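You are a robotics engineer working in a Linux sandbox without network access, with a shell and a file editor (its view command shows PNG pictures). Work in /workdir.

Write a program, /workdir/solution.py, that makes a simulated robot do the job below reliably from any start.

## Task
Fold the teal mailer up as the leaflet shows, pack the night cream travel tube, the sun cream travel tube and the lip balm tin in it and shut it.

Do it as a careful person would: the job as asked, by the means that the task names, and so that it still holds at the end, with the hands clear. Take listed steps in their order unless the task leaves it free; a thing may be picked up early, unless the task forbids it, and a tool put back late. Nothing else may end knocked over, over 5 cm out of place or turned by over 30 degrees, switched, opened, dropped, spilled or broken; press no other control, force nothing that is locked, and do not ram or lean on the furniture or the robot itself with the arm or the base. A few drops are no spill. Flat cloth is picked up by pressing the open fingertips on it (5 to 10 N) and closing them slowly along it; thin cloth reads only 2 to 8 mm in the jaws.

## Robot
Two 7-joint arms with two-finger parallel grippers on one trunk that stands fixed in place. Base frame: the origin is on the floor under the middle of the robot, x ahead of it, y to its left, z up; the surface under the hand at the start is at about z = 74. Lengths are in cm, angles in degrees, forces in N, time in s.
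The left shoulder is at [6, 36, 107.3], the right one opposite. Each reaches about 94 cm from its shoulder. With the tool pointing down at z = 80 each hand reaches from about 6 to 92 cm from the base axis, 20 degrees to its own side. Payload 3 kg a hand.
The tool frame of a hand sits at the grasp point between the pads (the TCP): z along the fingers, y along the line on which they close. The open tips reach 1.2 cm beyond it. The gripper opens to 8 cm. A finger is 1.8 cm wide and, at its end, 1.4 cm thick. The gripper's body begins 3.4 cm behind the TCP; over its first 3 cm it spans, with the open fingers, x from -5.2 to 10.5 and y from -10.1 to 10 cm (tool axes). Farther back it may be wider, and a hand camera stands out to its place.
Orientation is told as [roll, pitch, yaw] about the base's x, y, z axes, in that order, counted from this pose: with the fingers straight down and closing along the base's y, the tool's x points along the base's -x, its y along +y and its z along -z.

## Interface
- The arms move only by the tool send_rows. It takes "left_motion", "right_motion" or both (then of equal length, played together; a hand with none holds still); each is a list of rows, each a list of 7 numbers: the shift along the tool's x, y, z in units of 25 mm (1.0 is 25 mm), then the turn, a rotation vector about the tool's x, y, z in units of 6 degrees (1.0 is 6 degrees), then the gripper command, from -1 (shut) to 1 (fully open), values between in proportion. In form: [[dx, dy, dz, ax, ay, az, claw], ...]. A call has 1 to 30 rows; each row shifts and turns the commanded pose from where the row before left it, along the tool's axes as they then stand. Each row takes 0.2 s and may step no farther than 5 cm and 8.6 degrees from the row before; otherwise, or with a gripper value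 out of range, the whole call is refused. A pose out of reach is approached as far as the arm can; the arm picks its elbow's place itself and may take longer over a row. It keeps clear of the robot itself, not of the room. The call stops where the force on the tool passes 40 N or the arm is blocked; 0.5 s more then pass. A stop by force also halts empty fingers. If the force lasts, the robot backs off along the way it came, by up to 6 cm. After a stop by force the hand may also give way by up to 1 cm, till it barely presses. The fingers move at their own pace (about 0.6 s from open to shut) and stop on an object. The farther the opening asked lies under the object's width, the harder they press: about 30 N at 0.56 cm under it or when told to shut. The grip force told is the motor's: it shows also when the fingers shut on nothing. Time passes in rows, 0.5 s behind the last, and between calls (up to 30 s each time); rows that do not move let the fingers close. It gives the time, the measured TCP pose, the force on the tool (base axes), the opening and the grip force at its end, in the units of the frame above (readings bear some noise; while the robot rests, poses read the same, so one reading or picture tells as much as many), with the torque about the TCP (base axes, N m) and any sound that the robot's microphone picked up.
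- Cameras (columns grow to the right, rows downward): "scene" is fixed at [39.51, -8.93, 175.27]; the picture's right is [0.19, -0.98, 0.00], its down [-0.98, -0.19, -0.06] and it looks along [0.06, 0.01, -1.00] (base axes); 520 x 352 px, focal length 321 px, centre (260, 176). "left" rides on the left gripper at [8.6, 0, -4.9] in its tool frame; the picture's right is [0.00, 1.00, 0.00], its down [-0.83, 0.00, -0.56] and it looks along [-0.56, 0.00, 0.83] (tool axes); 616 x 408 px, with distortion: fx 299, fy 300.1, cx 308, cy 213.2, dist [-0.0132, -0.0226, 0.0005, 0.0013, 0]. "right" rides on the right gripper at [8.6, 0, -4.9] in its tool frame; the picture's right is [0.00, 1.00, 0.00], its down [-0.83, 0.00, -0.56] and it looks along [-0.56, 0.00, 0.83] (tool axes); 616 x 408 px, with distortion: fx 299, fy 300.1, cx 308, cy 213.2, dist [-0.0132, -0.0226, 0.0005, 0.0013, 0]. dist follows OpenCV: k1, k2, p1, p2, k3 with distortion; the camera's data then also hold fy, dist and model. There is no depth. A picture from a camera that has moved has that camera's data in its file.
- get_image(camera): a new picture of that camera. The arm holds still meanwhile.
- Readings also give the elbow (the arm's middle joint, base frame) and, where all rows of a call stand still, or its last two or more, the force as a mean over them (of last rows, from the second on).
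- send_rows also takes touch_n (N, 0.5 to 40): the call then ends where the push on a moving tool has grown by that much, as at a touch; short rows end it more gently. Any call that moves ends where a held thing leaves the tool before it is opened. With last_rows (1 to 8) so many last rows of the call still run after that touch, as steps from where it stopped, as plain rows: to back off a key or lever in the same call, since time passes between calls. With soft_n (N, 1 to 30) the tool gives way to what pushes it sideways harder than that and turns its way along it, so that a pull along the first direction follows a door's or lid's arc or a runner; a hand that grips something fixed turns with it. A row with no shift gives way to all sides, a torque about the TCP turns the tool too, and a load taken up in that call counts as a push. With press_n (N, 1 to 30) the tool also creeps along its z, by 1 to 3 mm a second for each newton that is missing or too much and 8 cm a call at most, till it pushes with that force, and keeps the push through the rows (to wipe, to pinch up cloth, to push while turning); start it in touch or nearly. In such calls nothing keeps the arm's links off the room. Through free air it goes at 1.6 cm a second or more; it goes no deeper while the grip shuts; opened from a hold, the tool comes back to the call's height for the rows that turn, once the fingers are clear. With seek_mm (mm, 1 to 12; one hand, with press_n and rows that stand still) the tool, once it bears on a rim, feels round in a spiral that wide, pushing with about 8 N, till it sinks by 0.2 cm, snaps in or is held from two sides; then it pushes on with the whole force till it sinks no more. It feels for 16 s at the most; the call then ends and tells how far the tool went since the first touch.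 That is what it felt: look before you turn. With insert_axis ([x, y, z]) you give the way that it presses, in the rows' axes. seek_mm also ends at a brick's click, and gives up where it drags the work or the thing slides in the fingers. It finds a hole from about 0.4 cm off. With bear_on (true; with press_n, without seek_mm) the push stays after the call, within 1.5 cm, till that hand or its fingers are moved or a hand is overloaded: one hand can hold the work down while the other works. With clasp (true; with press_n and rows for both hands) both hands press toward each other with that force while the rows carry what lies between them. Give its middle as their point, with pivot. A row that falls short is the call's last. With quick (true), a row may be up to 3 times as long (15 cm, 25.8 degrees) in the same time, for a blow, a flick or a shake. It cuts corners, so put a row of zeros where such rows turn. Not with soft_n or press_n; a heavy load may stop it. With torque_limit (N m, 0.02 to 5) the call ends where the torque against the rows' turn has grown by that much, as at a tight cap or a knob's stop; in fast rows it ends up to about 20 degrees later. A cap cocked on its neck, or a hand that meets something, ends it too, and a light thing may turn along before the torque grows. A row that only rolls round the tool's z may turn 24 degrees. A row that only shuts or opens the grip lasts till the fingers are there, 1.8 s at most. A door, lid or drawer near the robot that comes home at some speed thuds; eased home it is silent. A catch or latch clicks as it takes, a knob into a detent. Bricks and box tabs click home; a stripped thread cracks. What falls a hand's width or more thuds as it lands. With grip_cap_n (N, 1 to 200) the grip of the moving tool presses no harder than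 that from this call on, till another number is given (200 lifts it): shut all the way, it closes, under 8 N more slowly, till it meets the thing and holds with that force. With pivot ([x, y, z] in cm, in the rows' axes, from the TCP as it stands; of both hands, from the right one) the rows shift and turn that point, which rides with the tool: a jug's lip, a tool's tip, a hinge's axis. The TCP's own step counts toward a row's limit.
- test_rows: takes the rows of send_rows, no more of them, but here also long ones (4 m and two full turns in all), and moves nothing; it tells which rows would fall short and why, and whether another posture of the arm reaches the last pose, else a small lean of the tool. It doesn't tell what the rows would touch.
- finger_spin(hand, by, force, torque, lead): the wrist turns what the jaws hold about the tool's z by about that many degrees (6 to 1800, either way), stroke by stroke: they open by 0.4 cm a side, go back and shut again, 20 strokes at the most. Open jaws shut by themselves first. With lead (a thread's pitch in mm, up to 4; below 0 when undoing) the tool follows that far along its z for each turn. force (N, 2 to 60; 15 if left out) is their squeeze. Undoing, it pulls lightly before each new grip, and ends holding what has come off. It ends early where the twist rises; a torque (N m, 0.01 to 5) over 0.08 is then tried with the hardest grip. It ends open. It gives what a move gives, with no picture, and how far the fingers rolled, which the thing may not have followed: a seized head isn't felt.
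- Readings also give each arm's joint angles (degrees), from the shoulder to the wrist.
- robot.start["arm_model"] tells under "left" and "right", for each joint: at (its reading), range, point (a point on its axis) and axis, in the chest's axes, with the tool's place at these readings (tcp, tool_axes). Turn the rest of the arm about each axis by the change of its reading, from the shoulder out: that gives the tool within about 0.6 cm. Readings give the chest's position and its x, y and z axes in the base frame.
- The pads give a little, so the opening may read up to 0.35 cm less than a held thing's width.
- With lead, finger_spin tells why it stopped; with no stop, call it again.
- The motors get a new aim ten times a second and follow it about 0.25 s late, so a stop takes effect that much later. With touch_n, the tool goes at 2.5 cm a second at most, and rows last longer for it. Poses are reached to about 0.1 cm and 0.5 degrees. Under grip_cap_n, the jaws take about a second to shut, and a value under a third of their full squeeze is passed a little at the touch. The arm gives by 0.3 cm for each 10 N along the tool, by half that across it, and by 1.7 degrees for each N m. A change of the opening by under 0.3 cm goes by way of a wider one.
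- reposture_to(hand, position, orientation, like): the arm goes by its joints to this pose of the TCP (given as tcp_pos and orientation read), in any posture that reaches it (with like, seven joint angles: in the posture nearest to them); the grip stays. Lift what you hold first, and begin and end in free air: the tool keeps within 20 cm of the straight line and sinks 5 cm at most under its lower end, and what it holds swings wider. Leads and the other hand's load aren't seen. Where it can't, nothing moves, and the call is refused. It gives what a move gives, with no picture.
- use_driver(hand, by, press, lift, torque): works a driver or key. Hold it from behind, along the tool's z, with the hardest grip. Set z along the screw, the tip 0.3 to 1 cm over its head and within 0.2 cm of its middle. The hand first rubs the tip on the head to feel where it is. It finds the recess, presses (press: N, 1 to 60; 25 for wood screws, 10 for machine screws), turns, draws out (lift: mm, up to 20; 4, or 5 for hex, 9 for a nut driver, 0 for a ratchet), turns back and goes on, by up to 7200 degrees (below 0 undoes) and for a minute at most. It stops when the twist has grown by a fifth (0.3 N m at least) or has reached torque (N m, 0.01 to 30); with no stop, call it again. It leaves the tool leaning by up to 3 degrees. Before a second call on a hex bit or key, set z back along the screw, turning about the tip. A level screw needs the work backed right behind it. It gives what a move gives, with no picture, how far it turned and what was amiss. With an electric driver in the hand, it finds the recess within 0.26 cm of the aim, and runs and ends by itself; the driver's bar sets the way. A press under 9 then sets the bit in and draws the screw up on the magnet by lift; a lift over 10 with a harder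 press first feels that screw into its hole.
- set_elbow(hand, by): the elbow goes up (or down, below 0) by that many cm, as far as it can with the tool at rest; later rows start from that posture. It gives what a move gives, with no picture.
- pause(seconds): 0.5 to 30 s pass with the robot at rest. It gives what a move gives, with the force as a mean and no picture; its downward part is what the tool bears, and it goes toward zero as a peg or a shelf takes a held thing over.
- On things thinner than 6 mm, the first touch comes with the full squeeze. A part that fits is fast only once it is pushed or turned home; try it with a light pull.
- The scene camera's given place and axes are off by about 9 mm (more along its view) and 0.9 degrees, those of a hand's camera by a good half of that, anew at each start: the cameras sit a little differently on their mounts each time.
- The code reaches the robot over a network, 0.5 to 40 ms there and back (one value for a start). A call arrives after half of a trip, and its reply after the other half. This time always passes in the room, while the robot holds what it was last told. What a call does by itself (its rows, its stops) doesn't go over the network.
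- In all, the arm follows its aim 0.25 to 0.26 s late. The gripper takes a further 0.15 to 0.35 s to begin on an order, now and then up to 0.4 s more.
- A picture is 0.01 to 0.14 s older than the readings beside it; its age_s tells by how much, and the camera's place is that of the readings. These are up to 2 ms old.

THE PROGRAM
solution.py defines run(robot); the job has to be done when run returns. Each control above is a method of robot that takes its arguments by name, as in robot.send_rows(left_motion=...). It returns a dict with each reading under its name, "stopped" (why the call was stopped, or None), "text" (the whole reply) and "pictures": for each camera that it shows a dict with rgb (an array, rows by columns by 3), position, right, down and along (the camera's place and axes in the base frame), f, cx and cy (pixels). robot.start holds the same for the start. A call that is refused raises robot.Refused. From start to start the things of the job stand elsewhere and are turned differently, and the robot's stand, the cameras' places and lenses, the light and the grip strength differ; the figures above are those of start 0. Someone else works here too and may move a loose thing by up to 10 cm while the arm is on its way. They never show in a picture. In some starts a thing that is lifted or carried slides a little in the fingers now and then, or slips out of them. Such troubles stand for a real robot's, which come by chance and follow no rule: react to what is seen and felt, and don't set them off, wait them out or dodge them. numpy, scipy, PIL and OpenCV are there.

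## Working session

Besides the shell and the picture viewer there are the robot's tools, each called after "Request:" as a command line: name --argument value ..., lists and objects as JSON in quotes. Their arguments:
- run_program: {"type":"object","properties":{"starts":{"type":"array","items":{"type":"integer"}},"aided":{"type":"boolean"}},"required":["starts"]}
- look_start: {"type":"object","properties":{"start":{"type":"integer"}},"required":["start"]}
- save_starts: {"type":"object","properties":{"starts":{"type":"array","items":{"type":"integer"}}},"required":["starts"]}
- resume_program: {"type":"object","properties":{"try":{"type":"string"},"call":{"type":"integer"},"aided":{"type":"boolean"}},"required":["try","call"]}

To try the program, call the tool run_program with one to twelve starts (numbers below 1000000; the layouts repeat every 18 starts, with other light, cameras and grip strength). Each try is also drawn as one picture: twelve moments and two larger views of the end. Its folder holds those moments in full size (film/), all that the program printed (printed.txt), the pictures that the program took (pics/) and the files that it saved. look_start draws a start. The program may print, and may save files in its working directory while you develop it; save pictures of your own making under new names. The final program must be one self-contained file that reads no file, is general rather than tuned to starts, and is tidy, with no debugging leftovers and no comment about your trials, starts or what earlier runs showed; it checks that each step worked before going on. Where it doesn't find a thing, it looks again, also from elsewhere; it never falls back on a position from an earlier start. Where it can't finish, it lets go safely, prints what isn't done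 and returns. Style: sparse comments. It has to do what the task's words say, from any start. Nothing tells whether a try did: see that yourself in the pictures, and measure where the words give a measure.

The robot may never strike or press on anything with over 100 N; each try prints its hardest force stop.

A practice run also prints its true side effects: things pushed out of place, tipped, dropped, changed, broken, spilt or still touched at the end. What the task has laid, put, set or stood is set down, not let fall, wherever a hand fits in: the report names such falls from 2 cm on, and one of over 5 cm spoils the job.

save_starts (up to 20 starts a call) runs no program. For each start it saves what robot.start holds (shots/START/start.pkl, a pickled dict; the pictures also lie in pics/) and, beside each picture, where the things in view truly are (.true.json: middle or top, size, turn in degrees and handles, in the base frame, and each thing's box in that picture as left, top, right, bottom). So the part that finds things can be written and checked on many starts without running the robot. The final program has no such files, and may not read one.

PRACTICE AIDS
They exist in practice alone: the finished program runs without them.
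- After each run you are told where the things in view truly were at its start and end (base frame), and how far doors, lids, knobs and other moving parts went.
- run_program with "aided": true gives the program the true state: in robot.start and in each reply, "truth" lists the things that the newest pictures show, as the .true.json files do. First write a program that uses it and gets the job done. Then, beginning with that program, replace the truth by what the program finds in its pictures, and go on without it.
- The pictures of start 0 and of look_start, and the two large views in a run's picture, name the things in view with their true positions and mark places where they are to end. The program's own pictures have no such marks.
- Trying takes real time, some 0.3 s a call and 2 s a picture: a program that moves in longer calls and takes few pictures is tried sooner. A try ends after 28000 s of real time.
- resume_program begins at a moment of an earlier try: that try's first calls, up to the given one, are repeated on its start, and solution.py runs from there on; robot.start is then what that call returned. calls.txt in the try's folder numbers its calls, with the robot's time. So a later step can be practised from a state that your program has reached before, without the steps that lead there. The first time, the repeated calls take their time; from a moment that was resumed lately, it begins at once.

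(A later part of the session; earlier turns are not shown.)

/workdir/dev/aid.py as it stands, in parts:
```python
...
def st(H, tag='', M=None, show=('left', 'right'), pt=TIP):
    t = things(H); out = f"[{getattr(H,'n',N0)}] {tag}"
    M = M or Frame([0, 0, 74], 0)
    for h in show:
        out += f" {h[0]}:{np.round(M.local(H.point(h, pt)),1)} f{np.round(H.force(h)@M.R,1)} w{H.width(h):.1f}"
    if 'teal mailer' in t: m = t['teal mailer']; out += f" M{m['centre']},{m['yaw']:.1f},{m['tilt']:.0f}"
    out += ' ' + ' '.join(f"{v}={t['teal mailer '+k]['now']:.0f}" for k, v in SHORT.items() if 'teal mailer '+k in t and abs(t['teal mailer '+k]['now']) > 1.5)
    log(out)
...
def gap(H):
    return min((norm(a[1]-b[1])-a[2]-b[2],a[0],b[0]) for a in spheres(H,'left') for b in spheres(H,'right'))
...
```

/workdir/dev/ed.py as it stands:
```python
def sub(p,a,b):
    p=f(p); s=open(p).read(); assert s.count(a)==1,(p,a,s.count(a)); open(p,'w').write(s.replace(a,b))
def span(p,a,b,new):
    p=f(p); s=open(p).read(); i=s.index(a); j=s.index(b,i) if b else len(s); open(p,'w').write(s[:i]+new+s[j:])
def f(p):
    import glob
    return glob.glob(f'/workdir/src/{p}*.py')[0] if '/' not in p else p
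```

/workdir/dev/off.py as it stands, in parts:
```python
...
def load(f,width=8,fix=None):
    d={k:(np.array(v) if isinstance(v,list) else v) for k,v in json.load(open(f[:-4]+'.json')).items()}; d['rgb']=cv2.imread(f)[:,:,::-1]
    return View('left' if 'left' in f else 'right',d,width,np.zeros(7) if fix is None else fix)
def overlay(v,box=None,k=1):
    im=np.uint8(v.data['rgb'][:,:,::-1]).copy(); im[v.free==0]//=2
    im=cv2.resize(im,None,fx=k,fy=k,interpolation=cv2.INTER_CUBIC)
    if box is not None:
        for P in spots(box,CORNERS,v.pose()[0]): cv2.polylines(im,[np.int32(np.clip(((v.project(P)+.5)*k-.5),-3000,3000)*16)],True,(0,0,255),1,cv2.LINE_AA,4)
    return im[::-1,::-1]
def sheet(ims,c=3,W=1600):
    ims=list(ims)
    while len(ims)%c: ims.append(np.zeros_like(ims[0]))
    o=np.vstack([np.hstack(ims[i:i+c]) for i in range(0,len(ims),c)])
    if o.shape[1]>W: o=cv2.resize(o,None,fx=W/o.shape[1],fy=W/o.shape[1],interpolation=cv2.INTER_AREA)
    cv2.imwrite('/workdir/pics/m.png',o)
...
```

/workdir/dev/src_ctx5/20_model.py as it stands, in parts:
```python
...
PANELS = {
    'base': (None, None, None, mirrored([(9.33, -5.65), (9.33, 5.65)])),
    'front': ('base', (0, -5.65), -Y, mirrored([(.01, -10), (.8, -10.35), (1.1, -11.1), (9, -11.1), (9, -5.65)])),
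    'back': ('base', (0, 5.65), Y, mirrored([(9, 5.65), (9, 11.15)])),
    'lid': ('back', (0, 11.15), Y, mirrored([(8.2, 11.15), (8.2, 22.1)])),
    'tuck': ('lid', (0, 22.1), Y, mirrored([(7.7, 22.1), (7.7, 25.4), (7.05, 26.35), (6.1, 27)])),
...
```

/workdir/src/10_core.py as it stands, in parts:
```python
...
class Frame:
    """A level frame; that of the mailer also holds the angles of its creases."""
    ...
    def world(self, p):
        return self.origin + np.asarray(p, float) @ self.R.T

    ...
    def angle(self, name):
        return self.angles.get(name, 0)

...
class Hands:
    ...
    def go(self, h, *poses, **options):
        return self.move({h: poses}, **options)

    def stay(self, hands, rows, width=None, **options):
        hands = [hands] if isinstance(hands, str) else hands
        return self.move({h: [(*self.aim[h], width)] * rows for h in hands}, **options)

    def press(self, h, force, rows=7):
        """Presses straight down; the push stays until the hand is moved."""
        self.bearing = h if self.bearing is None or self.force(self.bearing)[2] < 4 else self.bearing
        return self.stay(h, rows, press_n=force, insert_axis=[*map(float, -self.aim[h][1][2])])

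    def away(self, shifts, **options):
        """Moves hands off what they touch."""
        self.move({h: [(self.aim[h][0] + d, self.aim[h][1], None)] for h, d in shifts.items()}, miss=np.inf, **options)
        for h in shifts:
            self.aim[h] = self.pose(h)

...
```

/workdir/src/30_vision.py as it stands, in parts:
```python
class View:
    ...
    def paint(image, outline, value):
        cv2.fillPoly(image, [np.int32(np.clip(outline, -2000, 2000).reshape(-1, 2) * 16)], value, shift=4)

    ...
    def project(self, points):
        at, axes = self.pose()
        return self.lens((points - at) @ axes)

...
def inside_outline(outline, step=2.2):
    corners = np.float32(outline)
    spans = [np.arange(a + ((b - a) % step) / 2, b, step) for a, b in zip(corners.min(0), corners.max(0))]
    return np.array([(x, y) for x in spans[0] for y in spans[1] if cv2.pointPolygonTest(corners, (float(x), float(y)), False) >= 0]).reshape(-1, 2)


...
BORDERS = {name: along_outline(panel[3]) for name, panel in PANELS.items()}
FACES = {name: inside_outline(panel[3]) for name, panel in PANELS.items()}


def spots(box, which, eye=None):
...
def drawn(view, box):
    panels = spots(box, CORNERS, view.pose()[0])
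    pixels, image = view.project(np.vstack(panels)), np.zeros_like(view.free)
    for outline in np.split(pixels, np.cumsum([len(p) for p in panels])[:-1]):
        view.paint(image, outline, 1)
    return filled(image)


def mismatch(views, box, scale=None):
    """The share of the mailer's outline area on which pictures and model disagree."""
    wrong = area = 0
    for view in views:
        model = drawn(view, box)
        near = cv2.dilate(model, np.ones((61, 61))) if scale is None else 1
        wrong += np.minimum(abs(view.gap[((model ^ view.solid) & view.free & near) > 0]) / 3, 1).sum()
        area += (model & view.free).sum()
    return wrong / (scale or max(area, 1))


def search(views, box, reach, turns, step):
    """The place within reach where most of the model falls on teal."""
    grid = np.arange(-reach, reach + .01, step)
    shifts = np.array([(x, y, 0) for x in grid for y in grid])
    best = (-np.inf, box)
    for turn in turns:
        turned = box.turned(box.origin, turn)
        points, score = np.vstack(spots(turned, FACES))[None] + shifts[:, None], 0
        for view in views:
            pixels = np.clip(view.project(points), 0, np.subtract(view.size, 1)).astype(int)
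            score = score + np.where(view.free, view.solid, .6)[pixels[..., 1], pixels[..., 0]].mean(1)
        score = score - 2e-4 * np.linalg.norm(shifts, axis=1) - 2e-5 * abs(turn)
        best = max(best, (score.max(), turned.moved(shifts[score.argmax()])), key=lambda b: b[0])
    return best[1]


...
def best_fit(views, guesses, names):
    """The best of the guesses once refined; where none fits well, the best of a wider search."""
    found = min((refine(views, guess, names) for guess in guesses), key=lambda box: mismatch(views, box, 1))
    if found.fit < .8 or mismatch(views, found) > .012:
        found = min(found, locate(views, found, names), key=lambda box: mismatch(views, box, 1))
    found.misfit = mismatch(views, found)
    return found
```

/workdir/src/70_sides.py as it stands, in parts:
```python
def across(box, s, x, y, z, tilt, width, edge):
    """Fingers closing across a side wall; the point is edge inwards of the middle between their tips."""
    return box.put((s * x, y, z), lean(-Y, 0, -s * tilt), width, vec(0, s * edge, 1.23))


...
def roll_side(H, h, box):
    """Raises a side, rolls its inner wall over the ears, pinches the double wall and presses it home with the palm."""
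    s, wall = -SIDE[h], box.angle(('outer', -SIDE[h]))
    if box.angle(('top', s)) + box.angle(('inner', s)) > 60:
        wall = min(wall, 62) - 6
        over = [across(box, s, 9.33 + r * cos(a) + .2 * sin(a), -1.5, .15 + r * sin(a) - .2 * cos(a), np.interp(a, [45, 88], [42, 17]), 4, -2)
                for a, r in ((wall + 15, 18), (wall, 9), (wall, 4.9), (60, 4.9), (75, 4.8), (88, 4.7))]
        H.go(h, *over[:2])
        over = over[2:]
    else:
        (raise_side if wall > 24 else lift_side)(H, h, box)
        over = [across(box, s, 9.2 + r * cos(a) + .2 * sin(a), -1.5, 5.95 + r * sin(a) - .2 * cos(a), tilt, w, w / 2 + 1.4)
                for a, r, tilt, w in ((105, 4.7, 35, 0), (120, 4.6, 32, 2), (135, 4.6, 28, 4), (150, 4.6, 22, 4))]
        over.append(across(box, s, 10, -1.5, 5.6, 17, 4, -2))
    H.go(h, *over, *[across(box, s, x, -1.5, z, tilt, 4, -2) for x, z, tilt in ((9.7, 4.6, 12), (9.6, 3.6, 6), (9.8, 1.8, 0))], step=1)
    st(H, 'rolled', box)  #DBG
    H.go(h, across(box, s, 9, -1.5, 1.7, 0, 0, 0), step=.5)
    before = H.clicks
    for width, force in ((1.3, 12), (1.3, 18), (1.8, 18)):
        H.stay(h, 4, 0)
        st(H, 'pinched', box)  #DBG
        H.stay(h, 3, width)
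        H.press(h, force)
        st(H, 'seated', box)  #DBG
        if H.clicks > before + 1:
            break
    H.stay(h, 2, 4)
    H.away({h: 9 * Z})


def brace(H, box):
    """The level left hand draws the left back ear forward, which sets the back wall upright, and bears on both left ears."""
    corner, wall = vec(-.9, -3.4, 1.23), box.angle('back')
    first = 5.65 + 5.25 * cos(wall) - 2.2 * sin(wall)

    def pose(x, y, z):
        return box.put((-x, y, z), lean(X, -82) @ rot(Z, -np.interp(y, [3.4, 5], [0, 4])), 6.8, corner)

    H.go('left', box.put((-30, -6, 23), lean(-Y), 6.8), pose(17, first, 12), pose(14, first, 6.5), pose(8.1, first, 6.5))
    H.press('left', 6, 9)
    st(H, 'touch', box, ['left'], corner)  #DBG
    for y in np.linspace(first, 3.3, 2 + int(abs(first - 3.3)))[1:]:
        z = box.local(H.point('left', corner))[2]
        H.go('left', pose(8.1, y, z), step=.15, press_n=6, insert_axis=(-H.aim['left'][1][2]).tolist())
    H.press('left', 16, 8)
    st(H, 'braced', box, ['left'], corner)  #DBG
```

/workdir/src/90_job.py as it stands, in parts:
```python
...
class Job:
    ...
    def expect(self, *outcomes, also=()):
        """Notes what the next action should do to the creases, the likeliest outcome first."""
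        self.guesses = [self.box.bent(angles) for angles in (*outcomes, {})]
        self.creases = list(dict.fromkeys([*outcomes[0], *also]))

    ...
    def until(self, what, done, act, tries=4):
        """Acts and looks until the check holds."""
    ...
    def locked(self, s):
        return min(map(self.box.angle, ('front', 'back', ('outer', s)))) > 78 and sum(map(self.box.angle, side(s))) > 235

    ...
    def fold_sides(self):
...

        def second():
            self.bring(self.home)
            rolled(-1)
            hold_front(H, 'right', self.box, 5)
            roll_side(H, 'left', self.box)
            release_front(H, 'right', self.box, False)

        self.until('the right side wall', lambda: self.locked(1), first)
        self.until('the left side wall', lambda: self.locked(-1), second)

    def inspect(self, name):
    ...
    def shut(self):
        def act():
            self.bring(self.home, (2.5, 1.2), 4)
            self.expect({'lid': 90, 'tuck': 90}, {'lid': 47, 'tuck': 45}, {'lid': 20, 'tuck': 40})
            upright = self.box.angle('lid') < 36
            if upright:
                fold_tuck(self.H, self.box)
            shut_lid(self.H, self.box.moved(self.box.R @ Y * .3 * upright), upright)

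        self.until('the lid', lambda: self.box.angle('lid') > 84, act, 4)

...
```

```bash
cd /workdir; Q=1 dev/L 061 '*' '==|!!|GIVE|DONE|survey|stopped|SHORT|look|heard' 170
```

```text
## 061_start3 302 610.9 s get_image
survey z 74.00 vision 74.15 edge 35.625 0.0 0.9853164556962025
[18] survey [56.1 -6.1] -8.2 fit0.99 mis0.000 err[0.1 0.1] -0.2
== clearing the night cream tube away t=31
[30] look [56.1 -6.1] -8.2 fit1.00 mis0.003 err[0.1 0.1] -0.2
== clearing the sun cream tube away t=52
[42] look [56.1 -6.1] -8.2 fit1.00 mis0.003 err[0.1 0.1] -0.2
== the front wall t=72
== pushing the blank to the table edge t=72
[57] look [52.2 -2.4] -68.1 fit1.00 mis0.002 err[0.1 0.1] -0.1
== pushing the blank to the table edge t=98
[70] look [44.3 0.3] -87.7 fit1.00 mis0.003 err[0.2 0.1] 0.3
[80] look [44.5 0.2] -87.7 fit0.99 mis0.003 err[0.1 0.] 0.3 F=69/nan
== the back wall t=150
== moving the mailer t=150
[91] look [49.7 1.8] -155.3 fit0.93 mis0.005 err[0.1 0.1] -0.3 F=69/68
[110] look [49.5 2.4] -155.0 fit0.94 mis0.005 err[0.1 0.1] -0.0 B=70/70 F=68/68 L=3/1
== the left ears t=223
== moving the mailer t=223
[121] look [53.8 -0.1] -89.8 fit0.98 mis0.004 err[0.1 0.] 0.2 B=63/nan F=69/nan L=2/nan
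[137] look [53.8 -0.2] -89.9 fit0.97 mis0.005 err[0.1 0.1] 0.1 lbe=75/85 lfe=76/75 F=69/nan B=57/nan
== the right ears t=287
[153] look [53.8 -0.1] -89.9 fit0.96 mis0.006 err[0.1 0.1] 0.1 rbe=77/87 rfe=76/77 F=70/nan B=57/nan
== the right side wall t=330
== loosening the right side t=330
[171] look [53.8 -0.2] -89.9 fit0.96 mis0.005 err[0.2 0.1] 0.1 ro=43/41 F=69/nan B=59/nan
 (193) heard: click, click
[200] look [54.2 -0.] -90.4 fit0.88 mis0.008 err[0.1 0.2] -0.4 F=91/nan B=90/nan rbe=89/nan rfe=89/90 ro=89/90 rt=89/86 ri=89/93 lbe=76/85 lfe=76/76
== the left side wall t=427
 (219) stopped in row 1 (left hand): FORCE at 40 N
!! trouble stopped in row 1 (left hand): FORCE at 40 N (the readings are from after the stop); the commanded pose is now the mea
[230] look [54.4 0.2] -90.2 fit0.81 mis0.013 err[0.2 0.3] -0.2 F=91/nan B=90/nan lbe=89/nan lfe=89/90 lo=93/90 lt=89/76 li=89/103 rbe=89/nan rfe=89/90
== packing the lip balm tin t=483
[251] look [54.5 0.2] -90.1 fit0.76 mis0.053 err[0.3 0.3] -0.1 L=3/nan
== packing the sun cream tube t=520
 (265) stopped in row 12 (right hand): the force on the tool changed by as much as was asked; the commanded pose now lies on the row's line, as far along as the tool got
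[272] look [54.5 0.2] -90.2 fit0.75 mis0.107 err[0.2 0.3] -0.2 L=3/nan
[275] look [54.5 -0.1] -90.1 fit0.80 mis0.043 err[0.2 0.] -0.1 L=2/-0
== packing the night cream tube t=560
[296] look [54.5 0.2] -90.1 fit0.77 mis0.146 err[0.2 0.2] -0.1 L=3/nan
[299] look [54.5 0.] -90.3 fit0.82 mis0.090 err[0.2 0.] -0.3 L=2/-0
[302] look [54.4 0.] -90.2 fit0.73 mis0.119 err[0.1 0.] -0.2 L=2/-0
GIVE UP the mailer does not look as it should
## 061_start5 379 753.9 s get_image
survey z 74.01 vision 74.05 edge 45.375 0.0 0.9806586513329848
[18] survey [70.3 3.3] 89.5 fit0.98 mis0.000 err[-0.1 0.1] 0.5
== clearing the night cream tube away t=32
[30] look [70.3 3.3] 89.5 fit1.00 mis0.003 err[-0.1 0.1] 0.5
== clearing the sun cream tube away t=53
[42] look [70.3 3.3] 89.5 fit0.99 mis0.002 err[-0.1 0.1] 0.5
== clearing the lip balm tin away t=73
[54] look [70.3 3.3] 89.5 fit1.00 mis0.002 err[-0.1 0.1] 0.5
== the front wall t=93
== pushing the blank to the table edge t=93
[70] look [68.5 -1.] 29.3 fit0.99 mis0.008 err[-0.1 0.1] 0.3
== pushing the blank to the table edge t=122
[87] look [58.1 -3.6] -8.2 fit0.99 mis0.003 err[-0. 0.1] -0.2
== pushing the blank to the table edge t=152
[102] look [54.4 -0.] -69.0 fit1.00 mis0.003 err[-0.1 -0.] 0.0
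== pushing the blank to the table edge t=180
[115] look [54.1 0.1] -89.8 fit1.00 mis0.003 err[-0.1 0.1] 0.2
[127] look [54.3 0.] -89.8 fit1.00 mis0.003 err[-0.2 0.] 0.2 F=68/67
== the back wall t=234
== moving the mailer t=234
[138] look [55. 2.] -155.1 fit0.97 mis0.004 err[-0.1 0.1] -0.1 F=68/67
[157] look [54.8 2.6] -155.1 fit0.98 mis0.005 err[-0.1 0.1] -0.1 B=70/70 F=67/67 L=3/1
== the left ears t=305
== moving the mailer t=305
[168] look [54.4 0.2] -89.8 fit0.99 mis0.004 err[-0.1 0.1] 0.2 B=64/nan F=67/nan L=1/nan
[184] look [54.4 -0.1] -89.9 fit0.98 mis0.004 err[-0. 0.1] 0.1 lbe=75/83 lfe=76/79 F=67/nan B=59/nan
== the right ears t=369
[200] look [54.2 0.1] -89.8 fit0.97 mis0.005 err[-0.1 0.1] 0.2 rbe=75/86 rfe=75/78 F=68/nan B=58/nan
== the right side wall t=412
== loosening the right side t=412
[218] look [54.2 -0.2] -90.0 fit0.96 mis0.005 err[-0. 0.] -0.0 ro=44/42 F=68/nan B=60/nan
[253] look [54.4 -0.1] -90.5 fit0.98 mis0.005 err[-0.1 0.1] 0.5 F=68/nan B=70/nan rbe=76/86 rfe=77/79 ro=51/51 rt=45/50 ri=64/61 lbe=76/nan lfe=78/79
== the right side wall t=521
 (276) heard: click, click
[283] look [54.6 0.1] -90.8 fit0.93 mis0.006 err[-0.1 0.1] 0.2 F=91/nan B=87/nan rbe=89/nan rfe=89/90 ro=91/90 rt=89/87 ri=89/92 lbe=76/83 lfe=77/79
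== the left side wall t=586
 (298) heard: click, click | ARMS gap 1.6 l5 l5 | q [27,32,3,126,-4,21,32] [61,31,-26,129,84,31,-126]
[306] look [54.7 0.] -90.9 fit0.86 mis0.008 err[0. 0.1] 0.1 F=90/nan B=87/nan lbe=89/nan lfe=89/90 lo=91/90 lt=89/85 li=89/95 rbe=89/nan rfe=89/90
== packing the lip balm tin t=628
[328] look [54.8 0.] -90.8 fit0.83 mis0.045 err[0.1 0.1] 0.2 L=1/nan
== packing the sun cream tube t=664
[349] look [54.8 0.1] -90.8 fit0.86 mis0.092 err[0.1 0.2] 0.2 L=1/nan
[352] look [54.8 -0.] -91.0 fit0.88 mis0.036 err[0.1 0.1] 0.0 L=1/nan
== packing the night cream tube t=702
[373] look [54.8 0.] -90.8 fit0.82 mis0.128 err[0.1 0.1] 0.2 L=1/nan
[376] look [54.8 -0.1] -90.9 fit0.87 mis0.086 err[0.1 0.] 0.1 L=1/nan
[379] look [54.7 -0.1] -90.8 fit0.78 mis0.129 err[-0. 0.] 0.2 L=0/0
GIVE UP the mailer does not look as it should
```

```bash
cd /workdir
dev/L 061 5 'braced|raised|rolled|pinched|seated|heard|lifted|caught' 230; dev/L 061 3 'braced|raised|rolled|pinched|seated|heard|trouble|stopped|lifted|caught' 230
```

```text
## 061_start5 379 753.9 s get_image
[209] caught l:[-4.9 -5.5 3.] f[-3.7 -0.4 9.2] w0.3 r:[21.3 -3.1 1.2] f[2.7 -0.8 -0.4] w0.0 M[54.5, 0.0, 74.1],-89.0,0 F=90 B=60 lfe=79 rfe=78 lbe=82 ro=9 rt=7 ri=6
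[210] lifted l:[-4.8 -5.4 3.] f[0.1 0.8 10.4] w0.3 r:[8.8 -1.6 9.8] f[2.6 0.6 -1.1] w0.0 M[54.5, -0.1, 74.1],-89.0,0 F=89 lfe=79 rfe=90 lbe=82 rbe=91 ro=90 rt=12 ri=10
[230] braced l:[-8.1 3.4 5.1] f[-1.7 2.3 14.] w6.8 M[54.4, -0.2, 74.1],-91.0,0 F=89 B=91 lfe=78 rfe=85 lbe=84 rbe=87
[235] raised l:[-7.9 0. 6.] f[-1.2 1.6 16.2] w6.8 r:[10.5 -1.5 10.3] f[1.1 -1.1 0.6] w0.0 M[54.4, -0.2, 74.2],-91.0,0 lfe=79 rfe=89 lbe=84 rbe=89 ro=87 rt=4 ri=4
[236] rolled l:[-7.9 -0. 6.] f[-1.9 1.4 18.6] w6.8 r:[7.5 -1.4 2.] f[0.7 -0.1 2.8] w4.1 M[54.4, -0.2, 74.1],-91.0,0 F=89 lfe=79 rfe=90 lbe=84 rbe=90 ro=90 rt=99 ri=39
[238] pinched l:[-7.9 -0. 6.] f[-1.4 1.1 17.3] w6.8 r:[8.9 -1.5 2.1] f[4.6 -1. 10.4] w0.9 M[54.4, -0.1, 74.1],-91.0,0 F=89 lfe=80 rfe=90 lbe=86 rbe=90 ro=90 rt=69 ri=111
[240] seated l:[-7.9 -0. 6.] f[-1. 1.4 17.6] w6.8 r:[8.8 -1.4 1.4] f[1.6 -2.2 10.3] w1.4 M[54.4, -0.1, 74.1],-91.0,0 F=89 lfe=80 rfe=90 lbe=86 rbe=90 ro=90 rt=71 ri=103
[241] pinched l:[-7.9 -0. 6.] f[-1.3 1.6 16.2] w6.8 r:[8.9 -1.4 1.3] f[5.6 -3.1 11.2] w1.0 M[54.4, -0.1, 74.1],-91.0,0 F=89 lfe=80 rfe=90 lbe=86 rbe=90 ro=90 rt=69 ri=109
[243] seated l:[-7.9 -0. 6.] f[-1.7 2.1 17.4] w6.8 r:[8.8 -1.3 1.3] f[7.2 -2.8 17.3] w1.3 M[54.4, -0.1, 74.1],-90.0,0 F=89 lfe=80 rfe=90 lbe=87 rbe=90 ro=90 rt=70 ri=108
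[244] pinched l:[-7.9 -0. 6.] f[-1.3 1.3 16.5] w6.8 r:[8.9 -1.3 1.3] f[6.9 -4.9 18.] w1.0 M[54.4, -0.1, 74.1],-90.0,0 F=89 lfe=80 rfe=90 lbe=87 rbe=90 ro=90 rt=70 ri=109
[246] seated l:[-7.9 -0. 6.] f[-1.1 0.7 16.7] w6.8 r:[8.8 -1.3 1.3] f[1.3 -6.8 18.4] w1.8 M[54.4, -0.1, 74.1],-90.0,0 F=89 lfe=80 rfe=90 lbe=87 rbe=90 ro=89 rt=73 ri=100
[264] braced l:[-8.1 3.3 5.2] f[-2.5 -2.6 15.6] w6.8 M[54.7, 0.0, 74.1],-91.0,0 F=90 B=87 lfe=78 rfe=86 lbe=85 ri=61
[269] rolled l:[-8. -0.1 6.1] f[-1.9 -2. 19.5] w6.7 r:[7.9 -1.4 1.8] f[-0.5 -0.3 1.2] w4.0 M[54.7, -0.1, 74.1],-91.0,0 F=90 lfe=79 rfe=89 lbe=86 rbe=89 ro=87 rt=65 ri=84
[271] pinched l:[-8. -0. 6.] f[-0.3 -1.8 19.1] w6.8 r:[8.8 -1.4 1.7] f[-5.5 1.8 -0.1] w0.9 M[54.7, 0.1, 74.1],-91.0,0 F=90 lfe=83 rfe=90 lbe=88 rbe=90 ro=90 rt=70 ri=110
[273] seated l:[-8. -0. 6.] f[-0.6 -1.3 17.4] w6.7 r:[8.7 -1.3 1.4] f[-2.2 -3. 10.7] w1.4 M[54.7, 0.0, 74.1],-91.0,0 F=89 lfe=82 rfe=90 lbe=88 rbe=90 ro=89 rt=71 ri=104
[274] pinched l:[-8. -0. 6.] f[-0.8 -1.3 17.6] w6.7 r:[8.9 -1.3 1.4] f[2.8 -2.1 14.2] w0.9 M[54.7, 0.0, 74.1],-91.0,0 F=89 lfe=82 rfe=90 lbe=88 rbe=90 ro=90 rt=72 ri=108
 (276) heard: click, click
[276] seated l:[-8. -0. 6.] f[-0.6 -0.7 16.5] w6.7 r:[8.8 -1.2 1.1] f[-0.1 -4.8 17.3] w1.3 M[54.7, 0.0, 74.1],-91.0,0 F=89 lfe=82 rfe=90 lbe=88 rbe=90 ro=90 rt=89 ri=92
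[292] caught l:[-21. -3. 1.4] f[0. -0.9 -0.3] w0.0 r:[5.1 -5.6 3.] f[0.9 0.8 10.4] w0.3 M[54.8, -0.1, 74.1],-92.0,0 F=90 B=88 lfe=79 rfe=90 rbe=90 lo=11 lt=6 li=5 ro=90 rt=87 ri=92
[293] lifted l:[-8.7 -1.3 10.1] f[-1. -0.1 0.7] w0.0 r:[5.1 -5.5 2.9] f[1.8 -1.8 10.1] w0.3 M[55.0, -0.2, 74.1],-92.0,0 F=89 lfe=90 rfe=90 rbe=90 lo=90 lt=10 li=8 ro=90 rt=87 ri=92
[294] rolled l:[-7.6 -1.3 2.] f[1.1 -0.2 0.5] w4.0 r:[5.1 -5.5 2.9] f[1.3 0.3 9.5] w0.3 M[54.9, -0.1, 74.1],-92.0,0 F=89 lfe=90 rfe=90 lbe=90 rbe=90 lo=90 lt=99 li=44 ro=90 rt=87 ri=92
[296] pinched l:[-8.9 -1.4 2.2] f[-1. -0.1 8.7] w0.9 r:[5.1 -5.5 2.9] f[0.2 0.1 9.3] w0.3 M[54.9, -0.1, 74.1],-91.0,0 F=89 lfe=90 rfe=90 lbe=90 rbe=90 lo=90 lt=72 li=108 ro=90 rt=87 ri=92
 (298) heard: click, click | ARMS gap 1.6 l5 l5 | q [27,32,3,126,-4,21,32] [61,31,-26,129,84,31,-126]
[298] seated l:[-8.7 -1.3 1.2] f[-1. -1.6 11.4] w1.3 r:[5.1 -5.5 2.9] f[-0.3 0.8 9.6] w0.3 M[54.9, 0.0, 74.1],-91.0,0 F=89 lfe=90 rfe=90 lbe=90 rbe=90 lo=90 lt=85 li=95 ro=90 rt=87 ri=92
## 061_start3 302 610.9 s get_image
[162] caught l:[-4.8 -5.7 2.9] f[-0.3 -2.2 9.2] w0.3 r:[21.2 -2.8 1.3] f[0.6 -0.7 0.4] w0.0 M[53.8, -0.1, 74.2],-89.0,0 F=90 B=60 lfe=75 rfe=77 lbe=85 ro=10 rt=6 ri=5
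[163] lifted l:[-4.8 -5.6 2.9] f[-1.1 0.8 7.] w0.3 r:[8.8 -1.3 10.] f[1.4 -0.9 -1.] w0.0 M[54.0, -0.1, 74.2],-89.0,0 F=89 lfe=75 rfe=90 lbe=85 rbe=91 ro=90 rt=10 ri=9
[183] braced l:[-8.2 3.4 5.1] f[-2.8 1. 17.7] w6.8 M[54.0, -0.3, 74.1],-90.0,0 F=89 B=91 lfe=74 rfe=84 lbe=80 rbe=87
[188] raised l:[-8. -0. 6.] f[-1.4 1.7 15.5] w6.8 r:[10.6 -1.5 10.2] f[0.6 1.5 0.4] w0.0 M[54.0, -0.3, 74.1],-90.0,0 lfe=74 rfe=89 lbe=81 rbe=89 ro=87 rt=4 ri=3
[189] rolled l:[-8. -0. 6.] f[-0.7 1.3 16.8] w6.8 r:[7.6 -1.5 2.] f[-0.1 0.6 1.4] w4.0 M[54.0, -0.3, 74.1],-90.0,0 F=89 lfe=75 rfe=90 lbe=82 rbe=90 ro=90 rt=99 ri=42
[191] pinched l:[-8. -0. 6.] f[-0.1 1.4 15.5] w6.8 r:[9. -1.4 1.9] f[1. 0.3 5.7] w0.9 M[54.0, -0.2, 74.1],-90.0,0 F=89 lfe=77 rfe=90 lbe=85 rbe=90 ro=90 rt=77 ri=103
 (193) heard: click, click
[193] seated l:[-8. -0. 6.] f[0.4 2. 15.2] w6.8 r:[8.8 -1.4 1.2] f[-0.7 -4. 12.9] w1.3 M[54.0, -0.2, 74.1],-90.0,0 F=89 lfe=77 rfe=90 lbe=85 rbe=90 ro=90 rt=86 ri=93
[209] caught l:[-21. -3.2 1.5] f[0.1 -1.3 -0.5] w0.0 r:[5. -5.6 3.] f[0. -0.2 9.4] w0.3 M[54.3, -0.2, 74.2],-91.0,0 F=90 B=91 lfe=76 rfe=90 rbe=90 lo=11 lt=6 li=5 ro=90 rt=86 ri=93
[210] lifted l:[-8.5 -1.6 10.2] f[-0.4 -0.7 0.3] w0.0 r:[5.1 -5.5 3.] f[2. -0.1 9.1] w0.3 M[54.5, -0.3, 74.1],-91.0,0 F=89 lfe=89 rfe=90 rbe=90 lo=87 lt=19 li=7 ro=90 rt=86 ri=93
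[211] rolled l:[-7.6 -1.6 2.] f[0.9 0.2 1.3] w4.0 r:[5.1 -5.6 3.] f[1.1 0.2 9.3] w0.3 M[54.3, -0.2, 74.1],-90.0,0 F=89 lfe=90 rfe=90 lbe=90 rbe=90 lo=90 lt=99 li=44 ro=90 rt=86 ri=93
[213] pinched l:[-8.9 -1.6 2.1] f[-0.8 1.2 6.] w0.9 r:[4.9 -5.6 3.] f[-0.1 1.8 7.6] w0.3 M[54.3, -0.1, 74.1],-91.0,0 F=90 lfe=90 rfe=90 lbe=90 rbe=90 lo=90 lt=70 li=110 ro=90 rt=86 ri=93
[215] seated l:[-8.8 -1.6 1.4] f[0. -0.8 8.7] w1.4 r:[4.9 -5.6 3.] f[-2.4 1.1 7.6] w0.3 M[54.3, 0.0, 74.1],-90.0,0 F=90 lfe=90 rfe=90 lbe=90 rbe=90 lo=89 lt=71 li=103 ro=90 rt=86 ri=93
[216] pinched l:[-9. -1.6 1.4] f[-2.4 -2. 8.6] w0.9 r:[4.9 -5.6 3.] f[-0.2 1.3 6.4] w0.3 M[54.3, -0.1, 74.1],-90.0,0 F=90 lfe=90 rfe=90 lbe=90 rbe=90 lo=90 lt=69 li=111 ro=90 rt=86 ri=93
[218] seated l:[-8.9 -1.5 1.3] f[0.6 -4.6 17.4] w1.3 r:[4.9 -5.6 3.] f[-1.9 1.6 7.8] w0.3 M[54.3, 0.0, 74.1],-90.0,0 F=90 lfe=90 rfe=90 lbe=90 rbe=90 lo=90 lt=71 li=106 ro=90 rt=86 ri=93
 (219) stopped in row 1 (left hand): FORCE at 40 N
!! trouble stopped in row 1 (left hand): FORCE at 40 N (the readings are from after the stop); the commanded pose is now the mea
[219] trouble l:[-9. -1.5 1.3] f[0.5 -1. 1.8] w0.9 r:[4.9 -5.6 3.] f[0.6 1.1 -0.7] w0.3 M[54.3, 0.0, 74.2],-90.0,0 F=89 lfe=90 rfe=90 lbe=90 rbe=90 lo=90 lt=76 li=104 ro=90 rt=86 ri=93
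 (265) stopped in row 12 (right hand): the force on the tool changed by as much as was asked; the commanded pose now lies on the row's line, as far along as the tool got
```

```bash
cd /workdir; dev/L 061 '*' 'gripped|seat |inspect| in w|at \[' 150 | tail -50; dev/m r=061_start5 -6: 1400
```

```text
[27] night at [53.9 37.2] 180 like0.97 err[0.2 -0.] -0
[32] sun c at [50.9 -25.2] 144 like0.91 err[0.3 -0.1] 0
[35] sun c gripped w2.94 fz0.2 inhand[0.1 -0. 1.1] tilt97
[39] sun c at [58.9 -37.2] 180 like0.90 err[0.3 -0.1] 1
 inspect lip balm tin 0.1111111111111111 0
[235] lip b at [45.5 -36.7] 0 like0.97 err[-0.4 0.1]
[238] lip b gripped w4.24 fz-0.1 inhand[0.4 -0. 0.9] tilt0
[242] lip b seat 31 32 w4.24 fz-0.3 inhand[0.4 0. 0.9] tilt3
[244] lip b in w4.24 fz-0.9 inhand[0.4 0. 0.9] tilt3 box[-0. -3.3 1.7]
 inspect lip balm tin 14.222222222222221 0
 inspect sun cream tube 14.11111111111111 15
[256] sun c at [58.9 -37.2] 180 like0.90 err[0.3 -0.1] 1
[259] sun c gripped w2.97 fz-1.0 inhand[0.1 -0. 0.9] tilt97
[263] sun c seat 85 86 w2.97 fz-0.8 inhand[0.1 -0. 0.9] tilt94
[265] sun c in w2.97 fz-0.3 inhand[0.1 0. 0.9] tilt94 box[3.8 -0.1 1.6]
 inspect sun cream tube 37.22222222222222 15
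 inspect night cream tube 0.0 0
[280] night at [53.9 37.1] -180 like0.97 err[0.2 -0.1] 0
[283] night gripped w2.92 fz-0.6 inhand[-0.1 -0. 1.] tilt98
[287] night seat 104 105 w2.92 fz0.3 inhand[-0.1 0. 1.] tilt95
[289] night in w2.92 fz-0.3 inhand[-0.1 0. 1.] tilt95 box[-4. -0.1 1.6]
 inspect night cream tube 19.77777777777778 0
## 061_start5 379 753.9 s get_image
[20] night at [55.5 27.9] 171 like0.96 err[0.2 -0.] -0
[23] night gripped w2.98 fz-0.7 inhand[0.1 0.1 1.] tilt97
[27] night at [56.6 36.9] -180 like0.97 err[0.1 -0.] 0
[32] sun c at [64.7 -24.9] 176 like0.90 err[0.2 -0.] 0
[35] sun c gripped w2.95 fz0.4 inhand[-0.2 -0. 1.] tilt98
[39] sun c at [57.4 -36.9] 180 like0.91 err[0.1 -0.] 1
[44] lip b at [58.8 -17.8] 0 like0.97 err[-0.2 0.]
[47] lip b gripped w4.28 fz0.0 inhand[0.2 -0. 0.8] tilt0
[51] lip b at [56.3 -46.2] 0 like0.98 err[-0.2 0.1]
 inspect lip balm tin 0.7777777777777778 0
[311] lip b at [56.3 -46.2] 0 like0.98 err[-0.2 0.1]
[314] lip b gripped w4.26 fz-1.1 inhand[0.3 -0. 1.] tilt0
[318] lip b seat 33 34 w4.27 fz-1.5 inhand[0.2 -0. 1.] tilt3
[320] lip b in w4.27 fz-0.3 inhand[0.2 0. 1.] tilt3 box[0.1 -3.1 1.6]
 inspect lip balm tin 14.777777777777779 0
 inspect sun cream tube 14.666666666666666 15
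[333] sun c at [57.4 -36.8] 180 like0.91 err[0.1 0.1] 1
[336] sun c gripped w2.96 fz-0.3 inhand[-0.1 -0.1 0.9] tilt98
[340] sun c seat 94 94 w2.96 fz-1.0 inhand[-0.1 -0.1 0.9] tilt95
[342] sun c in w2.96 fz0.0 inhand[-0.2 -0. 0.9] tilt95 box[3.9 0.1 1.7]
 inspect sun cream tube 37.55555555555556 15
 inspect night cream tube 0.0 0
[357] night at [56.6 36.8] 180 like0.96 err[0.1 -0.1] -0
[360] night gripped w2.98 fz0.5 inhand[0. 0. 1.] tilt98
[364] night seat 84 84 w2.98 fz0.2 inhand[-0. 0. 1.1] tilt95
[366] night in w2.98 fz-0.9 inhand[0.1 -0. 1.] tilt95 box[-3.9 -0. 1.5]
 inspect night cream tube 18.333333333333332 0
```

View /workdir/pics/m.png

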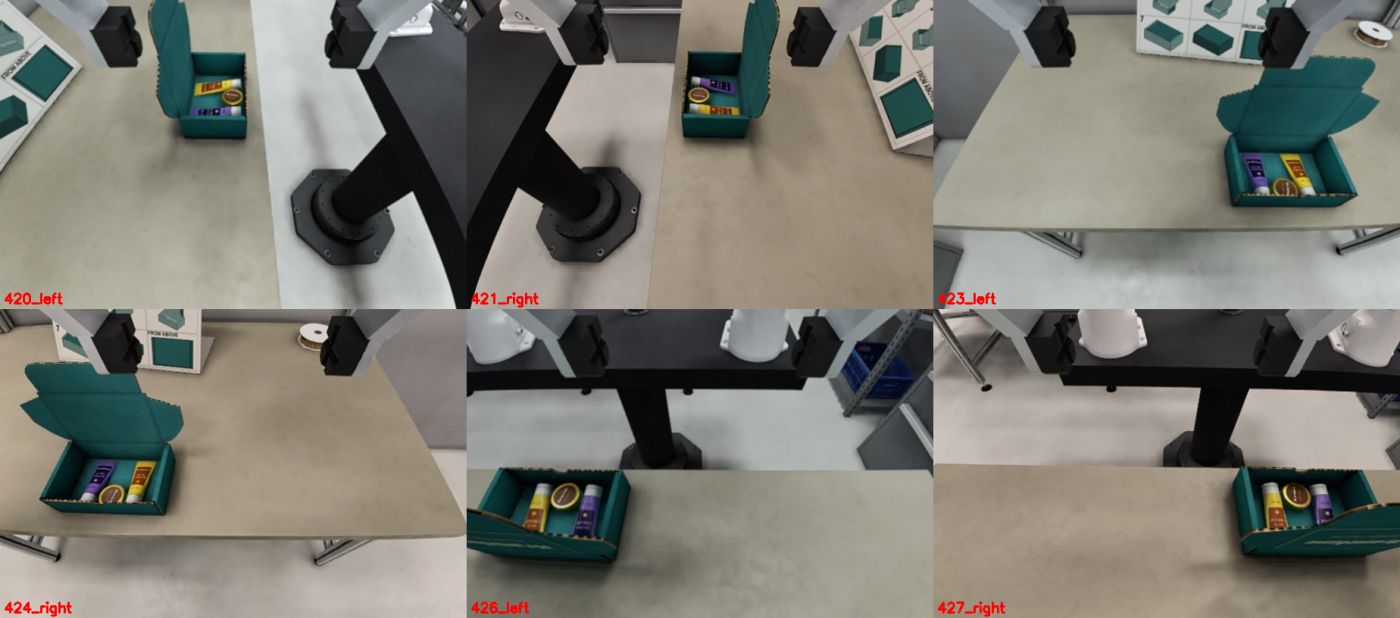

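```bash
cd /workdir; python3 - <<'E'
exec(open('dev/ed.py').read())
span('70',"    before = H.clicks\n","def brace",'''    before = H.clicks
    try:
        for squeeze, force in ((5, 16), (7, 20), (3.5, 16)):
            H.stay(h, 4, 0, grip_cap_n=200)
            st(H, 'pinched', box)  #DBG
            H.stay(h, 2, 0, grip_cap_n=squeeze)
            H.press(h, force)
            st(H, 'seated %.1f' % H.read[h + '_gripper_force'], box)  #DBG
            if H.clicks > before + 1:
                break
            H.stay(h, 2, 2.5)
            H.go(h, across(box, s, 9, -1.5, 1.6, 0, 2.5, 0))
    finally:
        H.stay(h, 3, 4, grip_cap_n=200, may_stop=True)
    H.away({h: 9 * Z})


''')
sub('30',"FACES = {name: inside_outline(panel[3]) for name, panel in PANELS.items()}\n","FACES = {name: inside_outline(panel[3]) for name, panel in PANELS.items()}\nCONTENTS = np.array(list(product((-7.5, 7.5), (-5.5, 5.5), (.3, 2.5))))\n")
span('30',"def mismatch","def search",'''def mismatch(views, box, scale=None):
    """The share of the mailer's outline area on which pictures and model disagree; what lies in it may have any colour."""
    wrong = area = 0
    for view in views:
        model = drawn(view, box)
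        near = cv2.dilate(model, np.ones((61, 61))) if scale is None else np.ones_like(model)
        if box.angle(('top', -1)) > 60:
            view.paint(near, cv2.convexHull(np.float32(view.project(box.world(CONTENTS)))), 0)
        wrong += np.minimum(abs(view.gap[((model ^ view.solid) & view.free & near) > 0]) / 3, 1).sum()
        area += (model & view.free).sum()
    return wrong / (scale or max(area, 1))


''')
E
cat dev/off.py; ls runs/061_start5/pics | tail -30 | grep png | tr '\n' ' '
```

```text
import glob,json,pickle,time,os,sys
for f in sorted(glob.glob('/workdir/src/*.py')): exec(open(f).read())
np.set_printoptions(precision=2, suppress=True, linewidth=200)
def log(*a): print(*a)
def load(f,width=8,fix=None):
    d={k:(np.array(v) if isinstance(v,list) else v) for k,v in json.load(open(f[:-4]+'.json')).items()}; d['rgb']=cv2.imread(f)[:,:,::-1]
    return View('left' if 'left' in f else 'right',d,width,np.zeros(7) if fix is None else fix)
def overlay(v,box=None,k=1):
    im=np.uint8(v.data['rgb'][:,:,::-1]).copy(); im[v.free==0]//=2
    im=cv2.resize(im,None,fx=k,fy=k,interpolation=cv2.INTER_CUBIC)
    if box is not None:
        for P in spots(box,CORNERS,v.pose()[0]): cv2.polylines(im,[np.int32(np.clip(((v.project(P)+.5)*k-.5),-3000,3000)*16)],True,(0,0,255),1,cv2.LINE_AA,4)
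    return im[::-1,::-1]
def sheet(ims,c=3,W=1600):
    ims=list(ims)
    while len(ims)%c: ims.append(np.zeros_like(ims[0]))
    o=np.vstack([np.hstack(ims[i:i+c]) for i in range(0,len(ims),c)])
    if o.shape[1]>W: o=cv2.resize(o,None,fx=W/o.shape[1],fy=W/o.shape[1],interpolation=cv2.INTER_AREA)
    cv2.imwrite('/workdir/pics/m.png',o)
def truth(k):
    T={}
    for f in glob.glob(f'/workdir/shots/{k}/pics/*.true.json'):
        t=json.load(open(f)); t=t.get('things',t) if isinstance(t,dict) else t
        for x in t: T[x['name']]=x
    return T
395_left.png 396_right.png 398_left.png 399_right.png 401_left.png 404_left.png 409_left.png 412_left.png 418_left.png 420_left.png 421_right.png 423_left.png 424_right.png 426_left.png 427_right.png 
```

```bash
cd /workdir; cat > /tmp/o1.py <<'E'
exec(open('/workdir/dev/off.py').read())
for run in ('061_start5','061_start3'):
    S=pickle.load(open(f'/workdir/runs/{run}/state.pkl','rb'))
    fs=sorted(glob.glob(f'/workdir/runs/{run}/pics/*.png'))[-6:]
    V=[load(f,8,S['fixes']['left' if 'left' in f else 'right']) for f in fs]
    L=S['looks'][-1]; b=Frame(L['origin'],L['yaw'],L['angles'])
    print({k:round(v) for k,v in b.angles.items()})
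    for n in (2,4,6):
        t=time.time(); f=best_fit(V[:n],[b],['lid']); print(n,f.origin,f.yaw,f.fit,f.misfit,f.angle('lid'),time.time()-t)
    if run[-1]=='5':
        ims=[]
        for v in V[:4]:
            o=overlay(v,f)[::-1,::-1].copy(); o[(drawn(v,f)^v.solid)&v.free>0]=(255,0,255); ims.append(o[::-1,::-1])
        sheet(ims,2,1232)
E
python3 /tmp/o1.py
```

```text
{'front': 90, 'back': 87, 'lid': 0, ('back ear', -1): 89, ('front ear', -1): 89, ('back ear', 1): 89, ('front ear', 1): 89, ('outer', 1): 91, ('top', 1): 89, ('inner', 1): 89, ('outer', -1): 91, ('top', -1): 89, ('inner', -1): 89}
2 [54.76  0.01 74.01] -90.82620406397089 0.8184615384615385 0.01091997397838369 1.3422216343590154 0.33301806449890137
4 [54.8  -0.08 74.01] -90.93704961769235 0.8701700154559505 0.0088977902571278 0.7352209660852826 0.5446031093597412
6 [54.7  -0.09 74.01] -90.8354968161975 0.7811203319502075 0.014888774339938439 0.19761765844017964 4.639749050140381
{'front': 91, 'back': 90, 'lid': 2, ('back ear', -1): 89, ('front ear', -1): 89, ('back ear', 1): 89, ('front ear', 1): 89, ('outer', 1): 89, ('top', 1): 89, ('inner', 1): 89, ('outer', -1): 93, ('top', -1): 89, ('inner', -1): 89}
2 [54.49  0.17 74.  ] -90.14690637312204 0.7720364741641338 0.013865722387422005 2.5494759666657143 1.5704259872436523
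4 [54.53  0.01 74.  ] -90.2634370119521 0.8156748911465893 0.01021753517591296 2.3290482207971914 0.5254888534545898
6 [54.44  0.02 74.  ] -90.20602519978142 0.728744939271255 0.016460335545310494 1.8669441745644393 4.4530909061431885
```

View /workdir/pics/m.png

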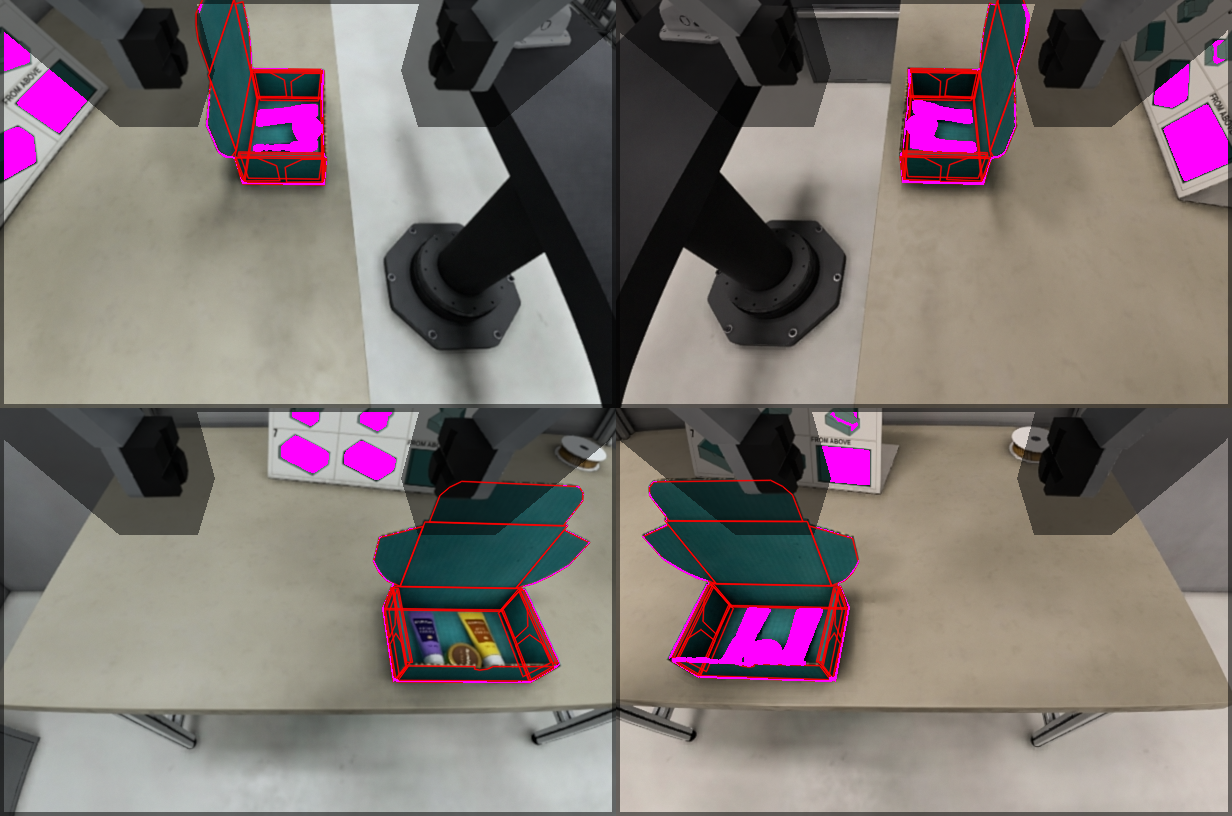

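```bash
cd /workdir; python3 - <<'E'
exec(open('dev/ed.py').read())
sub('90',"""        self.until('the right side wall', lambda: self.locked(1), first)
        self.until('the left side wall', lambda: self.locked(-1), second)
""","""        for name, s, act in (('right', 1, first), ('left', -1, second)):
            clicks = H.clicks + 2
            try:
                self.until(f'the {name} side wall', lambda: self.locked(s) and H.clicks >= clicks, act)
            except GiveUp:
                if not self.locked(s):
                    raise
                print(f'The {name} side wall stands, but its tabs were not heard to click.')
""")
sub('90',"self.expect({'lid': 90, 'tuck': 90}, {'lid': 47, 'tuck': 45}, {'lid': 20, 'tuck': 40})","self.expect({'lid': 90, 'tuck': 90}, {'lid': 80, 'tuck': 50}, {'lid': 47, 'tuck': 45}, {'lid': 20, 'tuck': 40})")
sub('90',"lambda: self.box.angle('lid') > 84, act, 4)","lambda: self.box.angle('lid') > 84 and self.box.angle('tuck') > 78, act, 4)")
E
python3 dev/mock.py | tail -1; dev/b
```

```text
the lid 34
```

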